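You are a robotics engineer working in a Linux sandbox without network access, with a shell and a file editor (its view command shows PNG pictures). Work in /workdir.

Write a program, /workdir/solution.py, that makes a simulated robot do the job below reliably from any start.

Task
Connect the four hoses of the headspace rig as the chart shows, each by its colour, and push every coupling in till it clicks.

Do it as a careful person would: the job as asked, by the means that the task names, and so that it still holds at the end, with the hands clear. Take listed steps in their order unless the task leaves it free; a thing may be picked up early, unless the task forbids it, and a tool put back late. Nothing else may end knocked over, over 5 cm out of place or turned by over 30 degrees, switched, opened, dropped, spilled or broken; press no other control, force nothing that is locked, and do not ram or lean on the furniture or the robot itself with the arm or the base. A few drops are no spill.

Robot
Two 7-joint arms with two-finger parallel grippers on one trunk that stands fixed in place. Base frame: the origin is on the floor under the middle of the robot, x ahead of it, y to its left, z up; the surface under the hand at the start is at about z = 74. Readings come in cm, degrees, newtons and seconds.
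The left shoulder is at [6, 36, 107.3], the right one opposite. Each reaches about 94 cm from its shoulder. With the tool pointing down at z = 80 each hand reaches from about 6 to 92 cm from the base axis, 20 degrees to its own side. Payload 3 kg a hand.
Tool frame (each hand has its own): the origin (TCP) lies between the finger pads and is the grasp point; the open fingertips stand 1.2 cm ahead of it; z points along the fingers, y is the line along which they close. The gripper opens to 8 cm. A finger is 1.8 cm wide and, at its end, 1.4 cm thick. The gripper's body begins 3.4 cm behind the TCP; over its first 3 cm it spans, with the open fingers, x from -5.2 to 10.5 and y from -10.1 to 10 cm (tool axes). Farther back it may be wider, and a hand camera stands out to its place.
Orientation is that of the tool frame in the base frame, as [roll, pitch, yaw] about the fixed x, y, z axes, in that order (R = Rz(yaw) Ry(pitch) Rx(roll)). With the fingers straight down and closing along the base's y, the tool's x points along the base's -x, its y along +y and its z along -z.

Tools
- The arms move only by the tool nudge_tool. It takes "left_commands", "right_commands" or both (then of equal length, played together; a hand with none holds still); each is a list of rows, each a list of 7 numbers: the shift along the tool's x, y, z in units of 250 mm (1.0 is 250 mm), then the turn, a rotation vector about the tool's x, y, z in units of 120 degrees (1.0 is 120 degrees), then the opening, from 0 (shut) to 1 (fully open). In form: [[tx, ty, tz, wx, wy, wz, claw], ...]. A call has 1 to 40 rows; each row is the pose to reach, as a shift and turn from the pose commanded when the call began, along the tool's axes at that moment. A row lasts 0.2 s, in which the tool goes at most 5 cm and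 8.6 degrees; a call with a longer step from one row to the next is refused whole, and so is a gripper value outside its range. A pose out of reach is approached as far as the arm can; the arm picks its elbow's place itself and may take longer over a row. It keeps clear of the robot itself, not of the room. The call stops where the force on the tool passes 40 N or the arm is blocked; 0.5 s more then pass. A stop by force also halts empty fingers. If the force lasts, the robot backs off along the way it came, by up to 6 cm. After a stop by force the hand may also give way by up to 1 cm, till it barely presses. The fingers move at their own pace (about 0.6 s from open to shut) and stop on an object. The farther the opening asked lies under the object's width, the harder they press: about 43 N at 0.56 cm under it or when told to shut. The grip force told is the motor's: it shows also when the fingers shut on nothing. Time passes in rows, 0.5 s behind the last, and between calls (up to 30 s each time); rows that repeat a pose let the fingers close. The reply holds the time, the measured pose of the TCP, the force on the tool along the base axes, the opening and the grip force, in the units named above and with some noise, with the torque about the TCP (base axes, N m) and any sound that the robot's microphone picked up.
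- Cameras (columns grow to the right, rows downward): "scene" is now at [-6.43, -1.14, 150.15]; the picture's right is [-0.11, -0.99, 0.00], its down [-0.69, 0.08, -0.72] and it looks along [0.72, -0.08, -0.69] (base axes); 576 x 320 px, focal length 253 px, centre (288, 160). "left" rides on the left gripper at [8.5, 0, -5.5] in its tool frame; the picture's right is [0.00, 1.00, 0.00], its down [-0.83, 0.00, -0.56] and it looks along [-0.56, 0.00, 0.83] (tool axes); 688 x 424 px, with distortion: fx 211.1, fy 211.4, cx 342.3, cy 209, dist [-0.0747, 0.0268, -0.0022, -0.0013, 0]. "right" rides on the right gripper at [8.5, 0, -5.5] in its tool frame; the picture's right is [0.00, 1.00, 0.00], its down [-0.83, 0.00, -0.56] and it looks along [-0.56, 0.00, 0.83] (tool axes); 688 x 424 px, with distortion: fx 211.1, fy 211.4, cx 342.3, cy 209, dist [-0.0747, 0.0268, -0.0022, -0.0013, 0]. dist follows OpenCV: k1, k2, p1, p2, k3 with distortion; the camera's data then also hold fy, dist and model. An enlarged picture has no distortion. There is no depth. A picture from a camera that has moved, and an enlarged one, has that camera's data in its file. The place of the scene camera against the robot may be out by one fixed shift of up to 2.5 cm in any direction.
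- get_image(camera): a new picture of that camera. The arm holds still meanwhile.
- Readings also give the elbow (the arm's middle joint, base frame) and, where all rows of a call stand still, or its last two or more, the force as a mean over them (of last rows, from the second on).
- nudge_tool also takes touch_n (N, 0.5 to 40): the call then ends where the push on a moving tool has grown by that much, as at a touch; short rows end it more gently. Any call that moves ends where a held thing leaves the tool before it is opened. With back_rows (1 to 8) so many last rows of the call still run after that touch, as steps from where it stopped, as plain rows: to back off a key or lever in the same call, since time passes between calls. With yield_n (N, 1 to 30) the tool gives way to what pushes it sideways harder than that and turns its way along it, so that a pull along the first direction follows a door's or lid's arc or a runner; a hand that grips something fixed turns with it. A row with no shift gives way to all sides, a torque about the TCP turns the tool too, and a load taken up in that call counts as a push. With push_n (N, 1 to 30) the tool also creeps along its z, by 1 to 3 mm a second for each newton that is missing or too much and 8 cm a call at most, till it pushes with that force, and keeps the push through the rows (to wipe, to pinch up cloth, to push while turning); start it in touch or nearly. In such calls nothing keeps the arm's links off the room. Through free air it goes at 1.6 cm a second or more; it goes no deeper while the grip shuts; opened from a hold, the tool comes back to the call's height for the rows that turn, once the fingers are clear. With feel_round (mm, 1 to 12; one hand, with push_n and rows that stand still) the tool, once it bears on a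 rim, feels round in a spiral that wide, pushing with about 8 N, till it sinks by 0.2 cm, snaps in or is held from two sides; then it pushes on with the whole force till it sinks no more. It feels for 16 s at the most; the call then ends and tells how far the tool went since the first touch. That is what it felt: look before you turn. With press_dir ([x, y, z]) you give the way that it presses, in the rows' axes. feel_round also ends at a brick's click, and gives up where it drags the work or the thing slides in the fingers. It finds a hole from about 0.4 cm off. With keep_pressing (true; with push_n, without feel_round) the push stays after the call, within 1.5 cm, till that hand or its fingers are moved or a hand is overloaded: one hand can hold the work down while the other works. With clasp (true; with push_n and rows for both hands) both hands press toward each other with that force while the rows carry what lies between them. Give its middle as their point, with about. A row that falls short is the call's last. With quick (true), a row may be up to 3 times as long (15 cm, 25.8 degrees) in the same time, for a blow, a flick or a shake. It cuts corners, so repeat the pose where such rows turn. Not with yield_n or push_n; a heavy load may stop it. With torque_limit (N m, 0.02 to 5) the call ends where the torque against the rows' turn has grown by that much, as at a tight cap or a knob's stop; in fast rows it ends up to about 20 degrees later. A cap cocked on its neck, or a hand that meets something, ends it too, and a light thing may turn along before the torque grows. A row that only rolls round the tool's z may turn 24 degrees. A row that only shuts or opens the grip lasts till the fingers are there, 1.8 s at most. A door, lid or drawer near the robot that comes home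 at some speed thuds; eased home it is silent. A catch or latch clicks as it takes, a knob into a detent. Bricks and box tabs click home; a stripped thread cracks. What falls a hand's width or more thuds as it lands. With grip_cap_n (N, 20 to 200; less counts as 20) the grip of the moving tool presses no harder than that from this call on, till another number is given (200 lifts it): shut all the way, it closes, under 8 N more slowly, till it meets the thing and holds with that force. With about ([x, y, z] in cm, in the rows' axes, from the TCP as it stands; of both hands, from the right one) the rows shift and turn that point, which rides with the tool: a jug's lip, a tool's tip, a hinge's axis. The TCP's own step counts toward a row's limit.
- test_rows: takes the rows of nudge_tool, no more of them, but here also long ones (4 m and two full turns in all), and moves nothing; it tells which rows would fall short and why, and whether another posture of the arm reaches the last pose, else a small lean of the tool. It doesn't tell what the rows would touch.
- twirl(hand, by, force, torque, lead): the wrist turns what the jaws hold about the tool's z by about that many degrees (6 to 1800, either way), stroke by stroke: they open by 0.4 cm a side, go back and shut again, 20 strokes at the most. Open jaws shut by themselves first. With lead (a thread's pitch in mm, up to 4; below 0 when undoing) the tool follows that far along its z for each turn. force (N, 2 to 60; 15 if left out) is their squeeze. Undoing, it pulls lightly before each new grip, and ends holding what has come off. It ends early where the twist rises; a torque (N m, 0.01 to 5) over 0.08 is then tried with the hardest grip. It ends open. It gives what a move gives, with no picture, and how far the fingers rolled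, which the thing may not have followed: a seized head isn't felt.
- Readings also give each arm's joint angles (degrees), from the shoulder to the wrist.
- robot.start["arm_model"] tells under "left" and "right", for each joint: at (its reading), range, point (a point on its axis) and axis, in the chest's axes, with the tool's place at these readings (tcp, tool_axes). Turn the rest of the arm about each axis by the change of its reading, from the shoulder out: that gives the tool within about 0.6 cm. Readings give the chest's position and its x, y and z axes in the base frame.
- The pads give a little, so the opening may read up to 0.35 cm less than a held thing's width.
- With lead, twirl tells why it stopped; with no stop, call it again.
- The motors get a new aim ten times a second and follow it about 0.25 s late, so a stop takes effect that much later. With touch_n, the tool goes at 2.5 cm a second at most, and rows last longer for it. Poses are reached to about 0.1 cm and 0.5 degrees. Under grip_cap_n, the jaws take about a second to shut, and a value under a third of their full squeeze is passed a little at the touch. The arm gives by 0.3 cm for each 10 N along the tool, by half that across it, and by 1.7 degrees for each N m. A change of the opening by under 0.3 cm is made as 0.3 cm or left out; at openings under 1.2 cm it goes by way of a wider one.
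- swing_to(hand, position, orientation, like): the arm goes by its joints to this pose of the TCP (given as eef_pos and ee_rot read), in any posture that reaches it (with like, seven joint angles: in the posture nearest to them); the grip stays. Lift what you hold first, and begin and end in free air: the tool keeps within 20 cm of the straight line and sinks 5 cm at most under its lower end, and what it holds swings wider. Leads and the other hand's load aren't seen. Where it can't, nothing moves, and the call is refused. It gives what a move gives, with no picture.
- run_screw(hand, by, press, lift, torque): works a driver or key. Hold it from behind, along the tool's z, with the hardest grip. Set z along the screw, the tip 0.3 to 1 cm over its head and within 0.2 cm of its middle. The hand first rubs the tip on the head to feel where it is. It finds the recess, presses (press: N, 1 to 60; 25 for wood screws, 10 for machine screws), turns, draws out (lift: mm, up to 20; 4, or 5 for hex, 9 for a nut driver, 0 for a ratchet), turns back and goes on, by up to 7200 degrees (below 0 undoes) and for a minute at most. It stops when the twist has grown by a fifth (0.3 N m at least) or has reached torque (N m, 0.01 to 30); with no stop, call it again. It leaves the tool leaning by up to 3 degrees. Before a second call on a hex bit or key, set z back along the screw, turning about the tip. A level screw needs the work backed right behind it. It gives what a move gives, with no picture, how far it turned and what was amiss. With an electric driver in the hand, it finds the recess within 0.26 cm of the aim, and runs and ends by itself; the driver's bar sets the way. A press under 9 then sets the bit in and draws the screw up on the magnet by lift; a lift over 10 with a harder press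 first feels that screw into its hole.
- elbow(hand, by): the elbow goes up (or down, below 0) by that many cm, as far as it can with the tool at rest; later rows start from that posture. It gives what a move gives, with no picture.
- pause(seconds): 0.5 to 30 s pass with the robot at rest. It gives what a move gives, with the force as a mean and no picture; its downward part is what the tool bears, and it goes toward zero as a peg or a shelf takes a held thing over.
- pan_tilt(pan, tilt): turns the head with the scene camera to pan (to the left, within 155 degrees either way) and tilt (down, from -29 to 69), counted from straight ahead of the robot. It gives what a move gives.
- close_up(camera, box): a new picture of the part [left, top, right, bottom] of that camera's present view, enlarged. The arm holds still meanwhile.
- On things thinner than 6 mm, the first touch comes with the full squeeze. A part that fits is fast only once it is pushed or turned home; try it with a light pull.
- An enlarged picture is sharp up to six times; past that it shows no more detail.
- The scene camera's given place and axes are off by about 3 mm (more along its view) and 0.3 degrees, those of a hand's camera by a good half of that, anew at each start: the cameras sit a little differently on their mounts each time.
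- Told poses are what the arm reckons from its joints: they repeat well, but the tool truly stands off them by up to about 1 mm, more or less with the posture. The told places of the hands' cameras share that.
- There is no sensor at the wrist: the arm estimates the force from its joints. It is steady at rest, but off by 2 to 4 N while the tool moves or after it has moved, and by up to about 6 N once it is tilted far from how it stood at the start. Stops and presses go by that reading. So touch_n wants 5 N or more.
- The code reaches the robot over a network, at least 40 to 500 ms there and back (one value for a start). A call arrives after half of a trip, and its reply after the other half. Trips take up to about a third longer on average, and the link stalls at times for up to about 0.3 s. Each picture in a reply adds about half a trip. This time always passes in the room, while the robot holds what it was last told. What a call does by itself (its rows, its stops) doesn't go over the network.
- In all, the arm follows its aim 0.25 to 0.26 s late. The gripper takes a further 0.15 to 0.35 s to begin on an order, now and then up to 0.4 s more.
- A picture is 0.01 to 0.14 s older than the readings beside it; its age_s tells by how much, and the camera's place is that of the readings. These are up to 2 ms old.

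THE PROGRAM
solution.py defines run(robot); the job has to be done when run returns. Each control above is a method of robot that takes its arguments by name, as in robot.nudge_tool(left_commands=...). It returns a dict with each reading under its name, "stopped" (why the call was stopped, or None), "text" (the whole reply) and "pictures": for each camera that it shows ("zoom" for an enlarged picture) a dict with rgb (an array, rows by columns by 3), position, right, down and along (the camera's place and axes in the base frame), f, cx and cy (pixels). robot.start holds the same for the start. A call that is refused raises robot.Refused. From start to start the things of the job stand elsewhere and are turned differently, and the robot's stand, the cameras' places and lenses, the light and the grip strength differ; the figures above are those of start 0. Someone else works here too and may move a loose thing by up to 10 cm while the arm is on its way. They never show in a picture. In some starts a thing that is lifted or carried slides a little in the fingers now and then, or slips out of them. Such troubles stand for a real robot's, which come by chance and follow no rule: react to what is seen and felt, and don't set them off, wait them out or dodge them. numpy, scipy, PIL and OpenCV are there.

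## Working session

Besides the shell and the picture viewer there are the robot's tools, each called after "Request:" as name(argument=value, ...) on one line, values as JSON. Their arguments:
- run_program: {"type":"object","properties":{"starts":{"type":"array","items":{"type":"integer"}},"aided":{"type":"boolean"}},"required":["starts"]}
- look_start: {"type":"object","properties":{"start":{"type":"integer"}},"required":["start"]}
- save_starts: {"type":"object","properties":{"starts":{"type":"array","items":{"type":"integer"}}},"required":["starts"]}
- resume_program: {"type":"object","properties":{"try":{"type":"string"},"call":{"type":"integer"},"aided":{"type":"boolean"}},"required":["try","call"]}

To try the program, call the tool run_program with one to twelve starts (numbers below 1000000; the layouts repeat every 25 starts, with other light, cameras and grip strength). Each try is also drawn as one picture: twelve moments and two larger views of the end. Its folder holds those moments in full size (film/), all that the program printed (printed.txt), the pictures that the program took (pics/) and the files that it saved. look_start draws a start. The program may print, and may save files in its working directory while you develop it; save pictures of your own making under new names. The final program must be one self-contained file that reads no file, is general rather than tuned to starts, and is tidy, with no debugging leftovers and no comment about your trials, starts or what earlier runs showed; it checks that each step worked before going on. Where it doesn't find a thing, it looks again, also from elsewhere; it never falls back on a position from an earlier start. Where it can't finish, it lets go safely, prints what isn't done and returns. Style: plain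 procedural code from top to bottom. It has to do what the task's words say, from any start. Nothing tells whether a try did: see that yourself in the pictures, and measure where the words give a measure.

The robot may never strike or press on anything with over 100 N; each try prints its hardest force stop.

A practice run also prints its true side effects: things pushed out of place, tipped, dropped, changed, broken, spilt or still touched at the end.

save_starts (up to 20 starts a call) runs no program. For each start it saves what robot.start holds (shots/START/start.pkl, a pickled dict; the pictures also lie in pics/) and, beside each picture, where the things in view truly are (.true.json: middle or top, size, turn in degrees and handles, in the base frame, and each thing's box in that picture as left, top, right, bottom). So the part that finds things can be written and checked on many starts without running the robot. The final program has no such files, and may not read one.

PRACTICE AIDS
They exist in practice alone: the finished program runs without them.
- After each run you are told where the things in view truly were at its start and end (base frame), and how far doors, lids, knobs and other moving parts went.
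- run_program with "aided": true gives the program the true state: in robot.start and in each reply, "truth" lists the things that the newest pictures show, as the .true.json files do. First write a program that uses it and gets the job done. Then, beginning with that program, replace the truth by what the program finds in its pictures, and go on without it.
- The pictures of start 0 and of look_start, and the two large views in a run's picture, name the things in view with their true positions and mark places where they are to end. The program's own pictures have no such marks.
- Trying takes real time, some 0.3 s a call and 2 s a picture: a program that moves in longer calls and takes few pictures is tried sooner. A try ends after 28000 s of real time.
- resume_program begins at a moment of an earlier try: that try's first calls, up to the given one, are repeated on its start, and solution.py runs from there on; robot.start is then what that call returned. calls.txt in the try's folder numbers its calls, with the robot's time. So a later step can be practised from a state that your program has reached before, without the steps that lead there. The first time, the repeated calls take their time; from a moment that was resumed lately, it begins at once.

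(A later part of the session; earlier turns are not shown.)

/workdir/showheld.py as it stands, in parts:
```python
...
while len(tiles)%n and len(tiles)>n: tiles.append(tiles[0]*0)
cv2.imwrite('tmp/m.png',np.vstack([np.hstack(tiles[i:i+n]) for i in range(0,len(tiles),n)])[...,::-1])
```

Request:
run_program(starts=[25,26,28,29,30,31,32,33,34,35,36,37], aided=true)

```text
start 25: the program ran to its end; ended at 411 s after 272 calls; force stops 0; side effects: none; picture: runs/015_start25/film.png
truly, at the start (base frame, cm): blue hose middle [53.9, -17.5, 74.4]; blue hose coupling middle [65.3, -11.7, 74.7], turned -86.0 degrees; blue hose coupling middle [66.0, -21.7, 74.7], turned -86.0 degrees; green hose middle [53.9, 13.4, 74.5]; green hose coupling middle [66.6, 14.7, 74.7], turned -107.0 degrees; green hose coupling middle [63.9, 5.0, 74.7], turned -109.0 degrees; yellow hose middle [58.3, 8.1, 74.4]; yellow hose coupling middle [71.2, 8.6, 74.7], turned -111.0 degrees; yellow hose coupling middle [67.6, -0.7, 74.7], turned -111.0 degrees; red hose middle [57.2, -40.6, 74.4]; red hose coupling middle [67.1, -32.3, 74.7], turned -73.0 degrees; red hose coupling middle [70.1, -41.8, 74.7], turned -73.0 degrees
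truly, at the end (base frame, cm): blue hose middle [63.0, 17.6, 76.1]; blue hose coupling middle [74.4, 25.3, 78.2], turned -89.0 degrees; blue hose coupling middle [74.4, 10.0, 78.2], turned -90.0 degrees; green hose middle [63.6, 9.0, 76.1]; green hose coupling middle [74.4, 19.7, 78.2], turned -89.0 degrees; green hose coupling middle [74.2, -1.7, 78.2], turned -90.0 degrees; yellow hose middle [63.6, -17.8, 76.1]; yellow hose coupling middle [74.4, -7.3, 78.2], turned -90.0 degrees; yellow hose coupling middle [74.3, -28.6, 78.2], turned -92.0 degrees; red hose middle [62.9, -26.6, 76.2]; red hose coupling middle [74.3, -19.0, 78.2], turned -89.0 degrees; red hose coupling middle [74.3, -34.3, 78.2], turned -90.0 degrees; leather sleeve middle [55.0, -57.5, 75.8], turned -90.0 degrees; gold shoulder plate middle [52.0, -65.5, 74.6], turned -90.0 degrees; square flacon middle [65.0, -56.5, 78.5], turned -90.0 degrees; blue neck insert middle [61.0, -65.5, 74.7], turned -90.0 degrees
All four hoses are connected; every coupling clicked in and bore a light pull.
failures [0, 0, 0, 0, 0, 0, 0, 0]

start 26: the program ran to its end; ended at 455 s after 303 calls; force stops 0; side effects: none; picture: runs/015_start26/film.png
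truly, at the start (base frame, cm): blue hose middle [52.4, -5.2, 74.4]; blue hose coupling middle [65.1, -7.3, 74.7], turned -122.0 degrees; blue hose coupling middle [59.8, -15.8, 74.7], turned -122.0 degrees; green hose middle [55.7, 29.4, 74.4]; green hose coupling middle [68.3, 31.9, 74.7], turned -102.0 degrees; green hose coupling middle [66.3, 22.1, 74.7], turned -102.0 degrees; yellow hose middle [57.3, 14.9, 74.4]; yellow hose coupling middle [70.1, 13.3, 74.7], turned -120.0 degrees; yellow hose coupling middle [65.1, 4.7, 74.7], turned -120.0 degrees; red hose middle [54.9, -38.0, 74.4]; red hose coupling middle [63.8, -28.6, 74.7], turned -66.0 degrees; red hose coupling middle [67.8, -37.8, 74.7], turned -66.0 degrees; square flacon middle [65.0, -56.5, 78.5], turned -90.0 degrees
truly, at the end (base frame, cm): blue hose middle [63.8, 14.5, 76.0]; blue hose coupling middle [74.4, 25.3, 78.2], turned -89.0 degrees; blue hose coupling middle [74.4, 10.0, 78.1], turned -89.0 degrees; green hose middle [64.1, 10.4, 76.3]; green hose coupling middle [74.4, 19.7, 78.2], turned -91.0 degrees; green hose coupling middle [74.4, -1.7, 78.2], turned -90.0 degrees; yellow hose middle [63.5, -17.9, 76.5]; yellow hose coupling middle [74.4, -7.3, 78.2], turned -90.0 degrees; yellow hose coupling middle [74.4, -28.7, 78.2], turned -91.0 degrees; red hose middle [62.9, -26.6, 76.2]; red hose coupling middle [74.4, -19.0, 78.2], turned -89.0 degrees; red hose coupling middle [74.4, -34.3, 78.2], turned -90.0 degrees; leather sleeve middle [55.0, -57.5, 75.8], turned -90.0 degrees; gold shoulder plate middle [52.0, -65.5, 74.6], turned -90.0 degrees; square flacon middle [65.0, -56.5, 78.5], turned -90.0 degrees; blue neck insert middle [61.0, -65.5, 74.7], turned -90.0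 degrees
All four hoses are connected; every coupling clicked in and bore a light pull.
failures [0, 0, 0, 1, 0, 0, 0, 0]

start 28: the program ran to its end; ended at 433 s after 277 calls; force stops 0; side effects: none; picture: runs/015_start28/film.png
truly, at the start (base frame, cm): blue hose middle [54.1, -4.2, 74.4]; blue hose coupling middle [66.9, -6.3, 74.7], turned -122.0 degrees; blue hose coupling middle [61.7, -14.3, 74.7], turned -120.0 degrees; green hose middle [52.1, 16.0, 74.4]; green hose coupling middle [62.2, 23.9, 74.7], turned -75.0 degrees; green hose coupling middle [64.8, 14.3, 74.7], turned -75.0 degrees; yellow hose middle [54.3, 2.5, 74.6]; yellow hose coupling middle [64.4, 9.8, 74.7], turned -75.0 degrees; yellow hose coupling middle [66.6, 3.1, 74.8], turned -66.0 degrees; red hose middle [58.5, -31.9, 74.4]; red hose coupling middle [70.0, -26.2, 74.7], turned -86.0 degrees; red hose coupling middle [70.7, -36.2, 74.7], turned -86.0 degrees
truly, at the end (base frame, cm): blue hose middle [63.0, 17.6, 76.1]; blue hose coupling middle [74.4, 25.3, 78.2], turned -90.0 degrees; blue hose coupling middle [74.4, 10.0, 78.1], turned -90.0 degrees; green hose middle [63.6, 8.9, 76.0]; green hose coupling middle [74.4, 19.6, 78.2], turned -89.0 degrees; green hose coupling middle [74.3, -1.6, 78.1], turned -92.0 degrees; yellow hose middle [63.5, -17.9, 76.4]; yellow hose coupling middle [74.3, -7.3, 78.2], turned -90.0 degrees; yellow hose coupling middle [74.3, -28.7, 78.2], turned -91.0 degrees; red hose middle [62.9, -26.6, 76.2]; red hose coupling middle [74.3, -19.0, 78.2], turned -89.0 degrees; red hose coupling middle [74.3, -34.3, 78.2], turned -90.0 degrees; leather sleeve middle [55.0, -57.5, 75.8], turned -90.0 degrees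; gold shoulder plate middle [52.0, -65.5, 74.6], turned -90.0 degrees; square flacon middle [65.0, -56.5, 78.5], turned -90.0 degrees; blue neck insert middle [61.0, -65.5, 74.7], turned -90.0 degrees
All four hoses are connected; every coupling clicked in and bore a light pull.
failures [0, 0, 0, 0, 0, 0, 0, 0]

start 29: the program ran to its end; ended at 413 s after 275 calls; force stops 0; side effects: none; picture: runs/015_start29/film.png
truly, at the start (base frame, cm): blue hose middle [57.7, -4.4, 74.4]; blue hose coupling middle [69.9, -1.2, 74.7], turned -101.0 degrees; blue hose coupling middle [69.0, -11.2, 74.7], turned -99.0 degrees; green hose middle [49.7, 11.3, 74.4]; green hose coupling middle [59.6, 19.6, 74.7], turned -73.0 degrees; green hose coupling middle [62.5, 10.0, 74.7], turned -73.0 degrees; yellow hose middle [53.4, -5.2, 74.5]; yellow hose coupling middle [66.5, -8.4, 74.7], turned -121.0 degrees; yellow hose coupling middle [61.1, -13.1, 74.7], turned -108.0 degrees; red hose middle [56.3, -40.2, 74.4]; red hose coupling middle [64.1, -30.0, 74.7], turned -60.0 degrees; red hose coupling middle [69.1, -38.7, 74.7], turned -60.0 degrees
truly, at the end (base frame, cm): blue hose middle [64.7, 8.0, 76.6]; blue hose coupling middle [74.3, 20.2, 78.2], turned -87.0 degrees; blue hose coupling middle [74.3, 4.9, 78.2], turned -87.0 degrees; green hose middle [63.7, 5.0, 76.3]; green hose coupling middle [74.4, 14.7, 78.2], turned -90.0 degrees; green hose coupling middle [74.4, -6.6, 78.2], turned -92.0 degrees; yellow hose middle [63.6, -22.6, 76.5]; yellow hose coupling middle [74.4, -12.3, 78.2], turned -91.0 degrees; yellow hose coupling middle [74.4, -33.7, 78.2], turned -91.0 degrees; red hose middle [63.0, -31.6, 76.1]; red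 hose coupling middle [74.4, -24.0, 78.2], turned -90.0 degrees; red hose coupling middle [74.4, -39.3, 78.2], turned -90.0 degrees; leather sleeve middle [55.0, -62.5, 75.8], turned -90.0 degrees; square flacon middle [65.0, -61.5, 78.5], turned -90.0 degrees; gold shoulder plate middle [52.0, -70.5, 74.6], turned -90.0 degrees; blue neck insert middle [61.0, -70.5, 74.7], turned -90.0 degrees
All four hoses are connected; every coupling clicked in and bore a light pull.
failures [0, 0, 0, 0, 0, 0, 0, 0]

start 30: the program ran to its end; ended at 468 s after 307 calls; force stops 0; side effects: none; picture: runs/015_start30/film.png
truly, at the start (base frame, cm): blue hose middle [51.7, -2.7, 74.4]; blue hose coupling middle [63.4, 2.6, 74.7], turned -88.0 degrees; blue hose coupling middle [63.6, -7.4, 74.7], turned -88.0 degrees; green hose middle [55.0, 23.0, 74.4]; green hose coupling middle [67.3, 26.8, 74.7], turned -96.0 degrees; green hose coupling middle [66.2, 16.8, 74.7], turned -96.0 degrees; yellow hose middle [58.7, 2.1, 74.5]; yellow hose coupling middle [70.0, 8.3, 74.7], turned -85.0 degrees; yellow hose coupling middle [70.9, -1.7, 74.7], turned -85.0 degrees; red hose middle [50.5, -31.7, 74.4]; red hose coupling middle [61.7, -25.4, 74.7], turned -83.0 degrees; red hose coupling middle [62.9, -35.3, 74.7], turned -83.0 degrees
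truly, at the end (base frame, cm): blue hose middle [62.9, 18.2, 76.1]; blue hose coupling middle [74.2, 25.3, 78.1], turned -89.0 degrees; blue hose coupling middle [74.4, 10.0, 78.2], turned -89.0 degrees; green hose middle [63.6, 8.9, 76.0]; green hose coupling middle [74.3, 19.6, 78.1], turned -89.0 degrees; green hose coupling middle [74.3, -1.7, 78.1], turned -91.0 degrees; yellow hose middle [63.5, -18.1, 76.4]; yellow hose coupling middle [74.4, -7.4, 78.2], turned -89.0 degrees; yellow hose coupling middle [74.3, -28.7, 78.2], turned -91.0 degrees; red hose middle [62.9, -26.7, 76.2]; red hose coupling middle [74.3, -19.0, 78.2], turned -89.0 degrees; red hose coupling middle [74.3, -34.3, 78.2], turned -90.0 degrees; leather sleeve middle [55.0, -57.5, 75.8], turned -90.0 degrees; gold shoulder plate middle [52.0, -65.5, 74.6], turned -90.0 degrees; square flacon middle [65.0, -56.5, 78.5], turned -90.0 degrees; blue neck insert middle [61.0, -65.5, 74.7], turned -90.0 degrees
All four hoses are connected; every coupling clicked in and bore a light pull.
failures [0, 0, 1, 0, 0, 0, 0, 0]

start 31: the program ran to its end; ended at 547 s after 354 calls; force stops 0; side effects: none; picture: runs/015_start31/film.png
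truly, at the start (base frame, cm): blue hose middle [57.3, -22.4, 74.4]; blue hose coupling middle [69.5, -18.2, 74.7], turned -93.0 degrees; blue hose coupling middle [68.9, -28.2, 74.7], turned -93.0 degrees; green hose middle [48.7, 12.9, 74.4]; green hose coupling middle [61.2, 15.9, 74.7], turned -99.0 degrees; green hose coupling middle [59.6, 6.0, 74.7], turned -99.0 degrees; yellow hose middle [53.4, -8.4, 74.4]; yellow hose coupling middle [63.5, -0.4, 74.7], turned -74.0 degrees; yellow hose coupling middle [66.2, -10.0, 74.7], turned -74.0 degrees; red hose middle [52.3, -48.1, 74.4]; red hose coupling middle [61.6, -39.1, 74.7], turned -69.0 degrees; red hose coupling middle [65.2, -48.5, 74.7], turned -69.0 degrees
truly, at the end (base frame, cm): blue hose middle [64.4, 3.5, 76.1]; blue hose coupling middle [74.3, 15.2, 78.1], turned -88.0 degrees; blue hose coupling middle [74.3, 0.0, 78.1], turned -89.0 degrees; green hose middle [64.0, 0.3, 76.1]; green hose coupling middle [74.4, 9.7, 78.2], turned -91.0 degrees; green hose coupling middle [74.4, -11.7, 78.1], turned -90.0 degrees; yellow hose middle [63.5, -27.9, 76.4]; yellow hose coupling middle [74.4, -17.3, 78.2], turned -90.0 degrees; yellow hose coupling middle [74.3, -38.7, 78.1], turned -91.0 degrees; red hose middle [62.9, -36.6, 76.2]; red hose coupling middle [74.3, -29.0, 78.2], turned -90.0 degrees; red hose coupling middle [74.4, -44.3, 78.2], turned -90.0 degrees; leather sleeve middle [55.0, -67.5, 75.8], turned -90.0 degrees; square flacon middle [65.0, -66.5, 78.5], turned -90.0 degrees; gold shoulder plate middle [52.0, -75.5, 74.6], turned -90.0 degrees; blue neck insert middle [61.0, -75.5, 74.7], turned -90.0 degrees
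All four hoses are connected; every coupling clicked in and bore a light pull.
failures [0, 0, 0, 3, 0, 0, 0, 0]

start 32: the program ran to its end; ended at 789 s after 517 calls; force stops 0; side effects: none; picture: runs/015_start32/film.png
truly, at the start (base frame, cm): blue hose middle [50.7, -14.0, 74.4]; blue hose coupling middle [62.4, -8.7, 74.7], turned -89.0 degrees; blue hose coupling middle [62.6, -18.7, 74.7], turned -89.0 degrees; green hose middle [51.4, 15.5, 74.5]; green hose coupling middle [58.8, 26.1, 74.7], turned -58.0 degrees; green hose coupling middle [64.1, 17.6, 74.8], turned -59.0 degrees; yellow hose middle [55.4, 8.0, 74.5]; yellow hose coupling middle [68.3, 7.7, 74.7], turned -114.0 degrees; yellow hose coupling middle [64.1, -1.4, 74.7], turned -115.0 degrees; red hose middle [49.6, -27.2, 74.4]; red hose coupling middle [62.4, -28.1, 74.7], turned -116.0 degrees; red hose coupling middle [58.0, -37.0, 74.7], turned -116.0 degrees
truly, at the end (base frame, cm): blue hose middle [67.4, 14.8, 76.7]; blue hose coupling middle [74.3, 25.2, 78.2], turned -87.0 degrees; blue hose coupling middle [74.4, 10.0, 78.2], turned -91.0 degrees; green hose middle [63.3, 5.4, 76.1]; green hose coupling middle [74.3, 19.6, 78.2], turned -87.0 degrees; green hose coupling middle [68.1, -4.6, 77.9], turned -54.0 degrees; yellow hose middle [64.0, -16.3, 76.6]; yellow hose coupling middle [74.2, -7.3, 78.1], turned -90.0 degrees; yellow hose coupling middle [74.3, -28.6, 78.2], turned -92.0 degrees; red hose middle [62.9, -26.6, 76.1]; red hose coupling middle [74.4, -19.0, 78.2], turned -90.0 degrees; red hose coupling middle [74.3, -34.3, 78.2], turned -91.0 degrees; leather sleeve middle [55.0, -57.5, 75.8], turned -90.0 degrees; gold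 shoulder plate middle [52.0, -65.5, 74.6], turned -90.0 degrees; square flacon middle [65.0, -56.5, 78.5], turned -90.0 degrees; blue neck insert middle [61.0, -65.5, 74.7], turned -90.0 degrees
Not done: green coupling of port 4 from the left
failures [0, 0, 4, 7, 0, 0, 0, 0]

start 33: the program ran to its end; ended at 485 s after 278 calls; force stops 0; side effects: none; picture: runs/015_start33/film.png
truly, at the start (base frame, cm): blue hose middle [58.4, -16.9, 74.4]; blue hose coupling middle [65.2, -5.9, 74.7], turned -55.0 degrees; blue hose coupling middle [70.9, -14.1, 74.7], turned -54.0 degrees; green hose middle [54.4, 21.5, 74.4]; green hose coupling middle [63.4, 30.7, 74.7], turned -67.0 degrees; green hose coupling middle [67.3, 21.5, 74.7], turned -67.0 degrees; yellow hose middle [54.1, 4.6, 74.4]; yellow hose coupling middle [66.1, 9.3, 74.7], turned -92.0 degrees; yellow hose coupling middle [65.7, -0.7, 74.7], turned -92.0 degrees; red hose middle [56.0, -27.6, 74.5]; red hose coupling middle [68.0, -24.4, 74.8], turned -96.0 degrees; red hose coupling middle [67.7, -31.9, 74.7], turned -89.0 degrees
truly, at the end (base frame, cm): blue hose middle [63.0, 17.4, 76.1]; blue hose coupling middle [74.3, 25.2, 78.1], turned -88.0 degrees; blue hose coupling middle [74.4, 10.0, 78.2], turned -90.0 degrees; green hose middle [63.6, 9.1, 76.4]; green hose coupling middle [74.4, 19.7, 78.2], turned -89.0 degrees; green hose coupling middle [74.4, -1.7, 78.2], turned -90.0 degrees; yellow hose middle [63.5, -18.0, 76.4]; yellow hose coupling middle [74.3, -7.3, 78.2], turned -90.0 degrees; yellow hose coupling middle [74.3, -28.7, 78.2], turned -91.0 degrees; red hose middle [62.9, -26.6, 76.1]; red hose coupling middle [74.4, -19.0, 78.2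], turned -89.0 degrees; red hose coupling middle [74.4, -34.3, 78.2], turned -90.0 degrees; leather sleeve middle [55.0, -57.5, 75.8], turned -90.0 degrees; gold shoulder plate middle [52.0, -65.5, 74.6], turned -90.0 degrees; square flacon middle [65.0, -56.5, 78.5], turned -90.0 degrees; blue neck insert middle [61.0, -65.5, 74.7], turned -90.0 degrees
All four hoses are connected; every coupling clicked in and bore a light pull.
failures [0, 0, 0, 0, 0, 0, 0, 0]

start 34: the program ran to its end; ended at 415 s after 272 calls; force stops 0; side effects: none; picture: runs/015_start34/film.png
truly, at the start (base frame, cm): blue hose middle [54.2, -2.5, 74.4]; blue hose coupling middle [66.9, -5.0, 74.7], turned -126.0 degrees; blue hose coupling middle [61.3, -12.9, 74.7], turned -119.0 degrees; green hose middle [54.3, 24.3, 74.4]; green hose coupling middle [66.0, 29.7, 74.7], turned -88.0 degrees; green hose coupling middle [66.3, 19.7, 74.7], turned -88.0 degrees; yellow hose middle [52.6, 0.3, 74.5]; yellow hose coupling middle [60.4, 10.1, 74.7], turned -59.0 degrees; yellow hose coupling middle [64.4, 3.9, 74.8], turned -51.0 degrees; red hose middle [53.0, -22.7, 74.4]; red hose coupling middle [65.7, -24.4, 74.7], turned -120.0 degrees; red hose coupling middle [60.7, -33.1, 74.7], turned -120.0 degrees
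truly, at the end (base frame, cm): blue hose middle [63.1, 22.6, 75.8]; blue hose coupling middle [74.3, 30.3, 78.1], turned -91.0 degrees; blue hose coupling middle [74.4, 15.0, 78.2], turned -91.0 degrees; green hose middle [64.4, 14.1, 77.4]; green hose coupling middle [74.2, 3.3, 78.1], turned -90.0 degrees; green hose coupling middle [74.4, 24.6, 78.2], turned -89.0 degrees; yellow hose middle [63.8, -12.4, 77.6]; yellow hose coupling middle [74.4, -2.3, 78.2], turned -89.0 degrees; yellow hose coupling middle [74.4, -23.7, 78.2], turned 89.0 degrees; red hose middle [62.9, -21.6, 76.2]; red hose coupling middle [74.4, -14.0, 78.2], turned -90.0 degrees; red hose coupling middle [74.3, -29.3, 78.2], turned -91.0 degrees; leather sleeve middle [55.0, -52.5, 75.8], turned -90.0 degrees; gold shoulder plate middle [52.0, -60.5, 74.6], turned -90.0 degrees; square flacon middle [65.0, -51.5, 78.5], turned -90.0 degrees; blue neck insert middle [61.0, -60.5, 74.7], turned -90.0 degrees
All four hoses are connected; every coupling clicked in and bore a light pull.
failures [0, 0, 0, 0, 0, 0, 0, 0]

start 35: the program ran to its end; ended at 506 s after 311 calls; force stops 0; side effects: none; picture: runs/015_start35/film.png
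truly, at the start (base frame, cm): blue hose middle [51.2, -16.3, 74.6]; blue hose coupling middle [62.3, -11.1, 74.8], turned -88.0 degrees; blue hose coupling middle [63.8, -19.6, 74.8], turned -86.0 degrees; green hose middle [51.3, 28.2, 74.4]; green hose coupling middle [64.1, 29.4, 74.7], turned -107.0 degrees; green hose coupling middle [61.1, 19.8, 74.7], turned -107.0 degrees; yellow hose middle [57.1, 9.0, 74.4]; yellow hose coupling middle [69.8, 7.0, 74.7], turned -122.0 degrees; yellow hose coupling middle [64.5, -1.5, 74.7], turned -122.0 degrees; red hose middle [58.1, -17.0, 74.4]; red hose coupling middle [70.6, -19.8, 74.7], turned -126.0 degrees; red hose coupling middle [64.8, -28.0, 74.7], turned -124.0 degrees
truly, at the end (base frame, cm): blue hose middle [65.5, 20.1, 76.9]; blue hose coupling middle [74.3, 25.3, 78.2], turned 91.0 degrees; blue hose coupling middle [74.4, 10.1, 78.2], turned -92.0 degrees; green hose middle [63.5, 9.3, 77.1]; green hose coupling middle [74.4, 19.7, 78.2], turned -89.0 degrees; green hose coupling middle [74.3, -1.7, 78.2], turned -90.0 degrees; yellow hose middle [63.5, -17.9, 76.5]; yellow hose coupling middle [74.4, -7.3, 78.2], turned -90.0 degrees; yellow hose coupling middle [74.3, -28.7, 78.2], turned -91.0 degrees; red hose middle [62.9, -26.6, 76.1]; red hose coupling middle [74.4, -19.0, 78.2], turned -90.0 degrees; red hose coupling middle [74.3, -34.3, 78.1], turned -90.0 degrees; leather sleeve middle [55.0, -57.5, 75.8], turned -90.0 degrees; gold shoulder plate middle [52.0, -65.5, 74.6], turned -90.0 degrees; square flacon middle [65.0, -56.5, 78.5], turned -90.0 degrees; blue neck insert middle [61.0, -65.5, 74.7], turned -90.0 degrees
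All four hoses are connected; every coupling clicked in and bore a light pull.
failures [0, 0, 0, 1, 0, 0, 0, 0]

start 36: the program ran to its end; ended at 469 s after 278 calls; force stops 0; side effects: none; picture: runs/015_start36/film.png
truly, at the start (base frame, cm): blue hose middle [49.3, -4.5, 74.5]; blue hose coupling middle [61.6, -1.1, 74.7], turned -97.0 degrees; blue hose coupling middle [60.4, -11.1, 74.8], turned -98.0 degrees; green hose middle [51.0, 22.0, 74.4]; green hose coupling middle [63.5, 24.9, 74.7], turned -100.0 degrees; green hose coupling middle [61.8, 15.0, 74.7], turned -100.0 degrees; yellow hose middle [58.9, -9.9, 74.4]; yellow hose coupling middle [71.7, -8.2, 74.7], turned -105.0 degrees; yellow hose coupling middle [69.0, -17.9, 74.7], turned -105.0 degrees; red hose middle [50.4, -34.3, 74.4]; red hose coupling middle [63.2, -32.5, 74.7], turned -105.0 degrees; red hose coupling middle [60.6, -42.2, 74.7], turned -105.0 degrees
truly, at the end (base frame, cm): blue hose middle [63.0, 11.9, 76.1]; blue hose coupling middle [74.4, 20.2, 78.2], turned -88.0 degrees; blue hose coupling middle [74.4, 5.0, 78.2], turned -90.0 degrees; green hose middle [63.6, 4.2, 76.4]; green hose coupling middle [74.4, 14.7, 78.2], turned -90.0 degrees; green hose coupling middle [74.3, -6.7, 78.2], turned -91.0 degrees; yellow hose middle [63.6, -23.1, 76.7]; yellow hose coupling middle [74.4, -12.3, 78.2], turned -90.0 degrees; yellow hose coupling middle [74.4, -33.7, 78.2], turned -91.0 degrees; red hose middle [62.9, -31.5, 76.2]; red hose coupling middle [74.4, -24.0, 78.2], turned -90.0 degrees; red hose coupling middle [74.3, -39.3, 78.2], turned -91.0 degrees; leather sleeve middle [55.0, -62.5, 75.8], turned -90.0 degrees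; square flacon middle [65.0, -61.5, 78.5], turned -90.0 degrees; gold shoulder plate middle [52.0, -70.5, 74.6], turned -90.0 degrees; blue neck insert middle [61.0, -70.5, 74.7], turned -90.0 degrees
All four hoses are connected; every coupling clicked in and bore a light pull.
failures [0, 0, 0, 0, 0, 0, 0, 0]

start 37: the program ran to its end; ended at 556 s after 356 calls; force stops 0; side effects: none; picture: runs/015_start37/film.png
truly, at the start (base frame, cm): blue hose middle [54.6, -6.0, 74.5]; blue hose coupling middle [68.3, -5.0, 74.7], turned -106.0 degrees; blue hose coupling middle [63.2, -15.1, 74.8], turned -111.0 degrees; green hose middle [51.0, 5.2, 74.5]; green hose coupling middle [63.8, 5.2, 74.7], turned -113.0 degrees; green hose coupling middle [60.1, -4.3, 74.8], turned -115.0 degrees; yellow hose middle [52.2, -6.4, 74.7]; yellow hose coupling middle [63.3, -0.1, 74.9], turned -79.0 degrees; yellow hose coupling middle [64.3, -8.7, 74.7], turned -78.0 degrees; red hose middle [54.8, -42.6, 74.4]; red hose coupling middle [63.3, -32.9, 74.7], turned -64.0 degrees; red hose coupling middle [67.7, -41.9, 74.7], turned -64.0 degrees
truly, at the end (base frame, cm): blue hose middle [62.9, 7.5, 76.0]; blue hose coupling middle [74.3, 15.2, 78.2], turned -88.0 degrees; blue hose coupling middle [74.3, 0.0, 78.1], turned -90.0 degrees; green hose middle [63.6, -0.9, 76.2]; green hose coupling middle [74.4, 9.7, 78.2], turned -90.0 degrees; green hose coupling middle [74.3, -11.7, 78.2], turned -91.0 degrees; yellow hose middle [63.6, -27.7, 76.5]; yellow hose coupling middle [74.3, -17.3, 78.2], turned -90.0 degrees; yellow hose coupling middle [74.3, -38.6, 78.2], turned -92.0 degrees; red hose middle [62.9, -36.6, 76.1]; red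 hose coupling middle [74.4, -29.0, 78.1], turned -89.0 degrees; red hose coupling middle [74.4, -44.3, 78.2], turned -91.0 degrees; leather sleeve middle [55.0, -67.5, 75.8], turned -90.0 degrees; square flacon middle [65.0, -66.5, 78.5], turned -90.0 degrees; gold shoulder plate middle [52.0, -75.5, 74.6], turned -90.0 degrees; blue neck insert middle [61.0, -75.5, 74.7], turned -90.0 degrees
All four hoses are connected; every coupling clicked in and bore a light pull.
failures [1, 0, 0, 1, 1, 0, 0, 0]
```

```bash
cd /workdir && ./brief.sh runs/015_start32 runs/015_start31 runs/015_start37 runs/015_start30 runs/015_start26 runs/015_start35; ls runs/015_start32/map*
```

```text
== runs/015_start32
16.7 p0[y0 tw0 f3.6 h9.0] l ab0.84 w1.39 H(1.2,-0.8,1|0.62) o0.92 F24c pull-0.06 DONE 
77.3 p2[y-38 tw30 f-0.4 h8.4] l ab0.86 STOP:touch 
105.2 p2[y-39 tw30 f-0.3 h8.2] l ab0.86 STOP:touch 
128.8 p2[none] hose-grasp w0.34 draw8.0 lay 
173.8 p5[y-25 tw0 f6.2 h9.0] r ab0.84 w1.39 H(1.1,-0.8,0|0.67) o0.60 F18c pull-0.07 DONE 
222.2 p7[y-60 tw0 f9.0 h8.8] r ab0.86 w1.4 H(1.1,-0.7,1|0.65) o0.67 F17c pull0.01 DONE 
269.5 p6[y-17 tw0 f0.6 h8.4] r ab0.86 w1.4 H(1.2,-0.8,0|0.64) o0.49 F22c pull-0.00 DONE 
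331.8 SHORT p4[y41 tw-20 f1.6 h1.1] r ab0.88 w1.39 H(1.4,-0.8,1|0.65) o0.43 F18c pull0.02 DONE 
383.8 p1[y68 tw0 f3.9 h9.0] l ab0.84 w1.39 H(1.5,-0.9,0|0.63) o0.54 F17c pull0.01 DONE 
434.6 p3[none] hose-grasp STOP:touch w0.47 draw11.5 STOP:touch lay STOP:touch 
470.7 p3[none] hose-grasp w0.47 draw11.5 STOP:touch lay STOP:touch 
506.7 p3[none] hose-grasp w0.43 draw10.0 STOP:touch lay STOP:touch 
543.0 p3[y5 tw-20 f-0.4 h0.5] r ab0.50 w1.53 STOP:touch lay STOP:touch 
580.4 p3[y0 tw-20 f-0.3 h0.2] r ab0.00 
597.5 p3[none] hose-grasp w0.0 
623.4 p2[none] hose-grasp w0.34 lay 
663.6 ['heard: thud'] p3[none] hose-grasp STOP:touch w0.43 draw10.5 STOP:touch lay STOP:touch 
698.9 p2[y-132 tw30 f-0.3 h0.3] l ab0.80 w1.4 H(1.6,-0.6,-7|0.56) o-0.44 F22c pull-0.07 DONE 
750.3 inspect:-none 
761.7 inspect:-none 
772.7 
778.7 inspect:-none 
== runs/015_start31
15.0 p0[y-2 tw0 f4.5 h4.5] r ab0.84 w1.41 H(1.4,-1.2,0|0.62) o0.36 F26c pull-0.01 DONE 
74.8 p2[y-75 tw-10 f0.2 h2.2] r ab0.83 w1.44 H(1.1,-0.9,-6|0.59) o-0.05 F23c pull-0.05 DONE 
127.0 p5[y22 tw0 f6.1 h9.0] r ab0.84 w1.38 H(1.5,-1.3,1|0.68) o0.46 F21c pull-0.04 DONE 
172.9 p7[y-39 tw0 f9.0 h3.7] r ab0.86 w1.41 H(1.4,-1.2,1|0.67) o0.54 F22c pull0.01 DONE 
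220.1 p6[y11 tw0 f6.1 h7.3] r ab0.86 w1.38 H(1.4,-1.2,5|0.66) o1.11 o0.87 F16c pull0.01 DONE 
274.4 p4[y64 tw0 f9.0 h3.9] r ab0.84 w1.38 H(1.4,-1.2,0|0.67) o0.44 F21c pull-0.04 DONE 
320.7 p3[y21 tw30 f0.1 h9.0] r ab0.78 w1.41 STOP:touch lay STOP:touch STOP:touch 
366.3 p3[y-20 tw0 f-0.3 h5.0] p1[y36 tw0 f3.8 h7.4] l ab0.84 w1.38 H(1.3,-1.0,1|0.61) o0.70 F23c pull0.01 DONE 
418.4 p3[y-41 tw0 f0.3 h1.4] r ab0.84 w1.41 H(1.3,-1.4,16|0.49) o2.49 o2.26 o2.04 lay STOP:touch 
463.6 p3[none] hose-grasp w0.38 lay 
500.0 p3[y14 tw0 f1.7 h5.2] r ab0.86 w1.47 H(1.4,-1.2,-2|0.64) o0.26 F26c pull0.02 DONE 
542.2 
== runs/015_start37
16.1 p0[y-17 tw0 f0.4 h4.5] l ab0.84 w1.4 STOP:stopped in row 4 (left hand): the held thing left the tool;  
48.3 p0[y-16 tw0 f0.6 h4.2] l ab0.84 w1.4 H(1.5,-1.1,0|0.64) o0.67 F24c pull-0.02 DONE 
96.5 p2[y-57 tw0 f1.0 h2.6] r ab0.86 w1.4 H(1.5,-0.9,9|0.57) o1.44 o1.21 o0.99 F23c pull0.02 DONE 
148.7 p5[y27 tw0 f6.1 h7.8] r ab0.84 w1.4 H(1.3,-1.1,1|0.66) o0.80 F20c pull0.04 DONE 
198.2 p7[y-15 tw0 f9.0 h2.4] r ab0.86 w1.4 H(1.3,-1.1,1|0.67) o0.87 F29c pull0.01 DONE 
244.7 p6[y-30 tw0 f4.6 h2.2] r ab0.86 w1.4 H(1.5,-1.0,1|0.63) o0.67 F18c pull0.01 DONE 
302.7 p3[y37 tw0 f-0.3 h3.4] p1[y18 tw0 f-0.4 h2.9] r ab0.83 w0.42 
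346.4 p4[none] hose-grasp w0.38 draw7.5 lay 
394.8 p4[y53 tw0 f1.6 h8.4] r ab0.86 w1.4 H(1.3,-1.1,1|0.67) o0.82 F22c pull-0.09 DONE 
444.9 p3[y45 tw-30 f0.4 h0.7] r ab0.72 w1.43 H(2.5,-0.8,-9|0.39) o-1.56 F23- pull0.30 H(1.5,-0.7,-12|0.50) o-0.96 F16c pull-0.02 DONE 
505.1 p1[y33 tw-10 f2.7 h1.2] l ab0.86 w1.4 H(1.7,-1.1,1|0.59) o0.46 F22c pull0.01 DONE 
549.0 
== runs/015_start30
15.1 p5[y6 tw0 f6.3 h9.0] r ab0.86 w1.41 H(1.0,-1.0,1|0.66) o1.00 F24c pull0.00 DONE 
60.5 p7[y-40 tw0 f9.0 h5.7] r ab0.86 w1.41 H(1.1,-1.0,1|0.67) o0.81 F34c pull0.03 DONE 
108.9 p6[y6 tw0 f4.2 h2.2] r ab0.86 w1.41 H(1.0,-0.9,1|0.64) o1.05 F23c pull0.01 DONE 
163.2 p4[y77 tw0 f0.4 h2.8] r ab0.78 w1.52 H(0.7,-0.6,-8|0.56) o0.49 F22c pull-0.03 DONE 
212.6 p3[y-7 tw0 f6.2 h6.9] l ab0.86 w1.41 H(1.2,-0.9,1|0.65) o0.85 F24c pull-0.06 DONE 
263.9 p1[y49 tw0 f9.0 h1.2] l ab0.86 w1.41 H(1.3,-1.0,5|0.64) o1.38 o1.15 o0.92 F21c pull0.01 DONE 
308.1 p0[y-10 tw0 f-0.3 h5.3] p2[y4 tw0 f-0.1 h6.3] l ab0.86 STOP:touch w1.37 H(1.2,-1.4,1|0.68) o1.06 F14c pull0.02 DONE 
365.3 p2[y-53 tw0 f-0.3 h4.4] l ab0.86 STOP:touch w1.37 H(0.8,-1.3,4|0.57) o1.82 o1.58 o1.34 lay 
418.0 p2[y-60 tw0 f2.1 h9.0] l ab0.86 w1.44 H(0.9,-1.0,1|0.69) o1.23 o0.99 F23c pull-0.04 DONE 
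462.1 
== runs/015_start26
15.2 p0[y-35 tw0 f6.3 h5.4] l ab0.86 w1.39 H(1.1,-0.9,1|0.65) o0.60 F19c pull-0.04 DONE 
71.5 p2[y-68 tw0 f2.5 h6.1] l ab0.84 w1.4 H(0.8,-0.8,1|0.65) o0.85 F25c pull-0.02 DONE 
118.7 p5[y24 tw0 f6.0 h8.1] r ab0.86 w1.39 H(1.5,-1.1,1|0.67) o0.61 F22c pull-0.02 DONE 
166.3 p7[y-31 tw0 f9.0 h2.4] r ab0.86 w1.4 H(1.4,-1.1,1|0.66) o0.60 F21c pull0.02 DONE 
212.7 p6[y-32 tw0 f2.7 h2.5] r ab0.86 w1.4 H(1.4,-1.1,1|0.65) o0.65 F22c pull0.02 DONE 
272.3 p4[y57 tw0 f9.0 h2.1] r ab0.84 w1.39 H(1.4,-1.1,1|0.67) o0.69 F23c pull-0.02 DONE 
318.0 p3[y-14 tw0 f-0.4 h3.4] p1[y-12 tw0 f4.5 h3.5] l ab0.84 w1.39 H(1.0,-0.9,1|0.62) o0.65 F18c pull0.02 DONE 
366.1 p3[none] hose-grasp w0.34 draw2.5 lay 
406.4 p3[y-9 tw0 f4.5 h0.6] r ab0.72 w1.42 H(1.5,-0.8,-11|0.52) o-0.78 F22c pull0.00 DONE 
448.6 
== runs/015_start35
16.6 p0[y3 tw0 f-0.2 h9.0] p2[y1 tw0 f1.0 h9.0] r ab0.86 w1.41 H(1.2,-0.9,1|0.61) o0.64 F24c pull0.01 DONE 
84.9 p0[y-52 tw0 f0.8 h2.8] l ab0.86 w1.41 H(1.3,-1.1,1|0.65) o0.71 F17c pull0.01 DONE 
145.5 p7[y-34 tw0 f6.2 h5.6] r ab0.86 w1.41 H(1.1,-0.9,6|0.67) o1.44 o1.21 o0.98 F25c pull0.02 DONE 
194.7 p5[y8 tw0 f9.0 h2.8] r ab0.84 w1.41 H(1.2,-0.9,1|0.72) o0.58 F22c pull0.02 DONE 
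240.7 p6[y-32 tw0 f6.1 h3.0] r ab0.86 w1.41 H(1.0,-1.0,1|0.69) o0.74 F27c pull-0.00 DONE 
302.1 p4[y53 tw0 f9.0 h1.5] r ab0.86 w1.41 H(1.4,-1.0,1|0.69) o0.40 F29c pull0.01 DONE 
353.4 p3[y-20 tw0 f-0.4 h8.2] p1[y-18 tw0 f1.7 h6.5] l ab0.86 w1.41 H(1.3,-1.3,-2|0.64) o0.26 F28c pull0.01 DONE 
406.4 p3[none] hose-grasp w0.34 draw4.5 lay 
448.8 p3[y-52 tw0 f5.1 h7.3] r ab0.86 w1.44 H(0.8,-0.9,1|0.60) o0.89 F21c pull0.01 DONE 
498.8 
runs/015_start32/map0016.7_s.jpg
runs/015_start32/map0023.2_i.jpg
runs/015_start32/map0077.3_s.jpg
runs/015_start32/map0085.0_i.jpg
runs/015_start32/map0105.2_s.jpg
runs/015_start32/map0111.2_i.jpg
runs/015_start32/map0128.8_s.jpg
runs/015_start32/map0135.7_i.jpg
runs/015_start32/map0173.8_s.jpg
runs/015_start32/map0181.4_i.jpg
runs/015_start32/map0222.2_s.jpg
runs/015_start32/map0228.6_i.jpg
runs/015_start32/map0269.5_s.jpg
runs/015_start32/map0277.4_i.jpg
runs/015_start32/map0331.8_s.jpg
runs/015_start32/map0339.4_i.jpg
runs/015_start32/map0383.8_s.jpg
runs/015_start32/map0390.0_i.jpg
runs/015_start32/map0434.6_s.jpg
runs/015_start32/map0440.4_i.jpg
runs/015_start32/map0470.7_s.jpg
runs/015_start32/map0477.1_i.jpg
runs/015_start32/map0506.7_s.jpg
runs/015_start32/map0513.1_i.jpg
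runs/015_start32/map0543.0_s.jpg
runs/015_start32/map0549.9_i.jpg
runs/015_start32/map0580.4_s.jpg
runs/015_start32/map0587.3_i.jpg
runs/015_start32/map0597.5_s.jpg
runs/015_start32/map0603.7_i.jpg
runs/015_start32/map0623.4_s.jpg
runs/015_start32/map0629.2_i.jpg
runs/015_start32/map0663.6_s.jpg
runs/015_start32/map0669.1_i.jpg
runs/015_start32/map0698.9_s.jpg
runs/015_start32/map0704.5_i.jpg
runs/015_start32/map0750.3_s.jpg
runs/015_start32/map0761.7_s.jpg
runs/015_start32/map0772.7_s.jpg
runs/015_start32/map0778.7_s.jpg
```

```bash
cd /workdir && cat > maps.py <<'EOF'
import sys,glob,cv2,numpy as np
d=sys.argv[1]; t0=float(sys.argv[2]) if len(sys.argv)>2 else 0; t1=float(sys.argv[3]) if len(sys.argv)>3 else 1e9
T=[]
for f in sorted(glob.glob(d+'/map*_s.jpg')):
    t=float(f.split('map')[-1][:6])
    if t0<=t<=t1:
        a=cv2.imread(f); h,w=a.shape[:2]
        a=a[:330,max(0,w//2-400):w//2+400]; b=np.zeros((330,800,3),np.uint8); b[:a.shape[0],:a.shape[1]]=a
        b=cv2.resize(b,None,fx=0.75,fy=0.75,interpolation=cv2.INTER_AREA)
        cv2.putText(b,'%.0f'%t,(3,240),0,0.6,(255,255,255),2); T.append(b)
while len(T)%3: T.append(T[0]*0)
cv2.imwrite('tmp/m.png',np.vstack([np.hstack(T[i:i+3]) for i in range(0,len(T),3)]))
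EOF
python3 maps.py runs/015_start32 0 760
```

```text
(no output)
```

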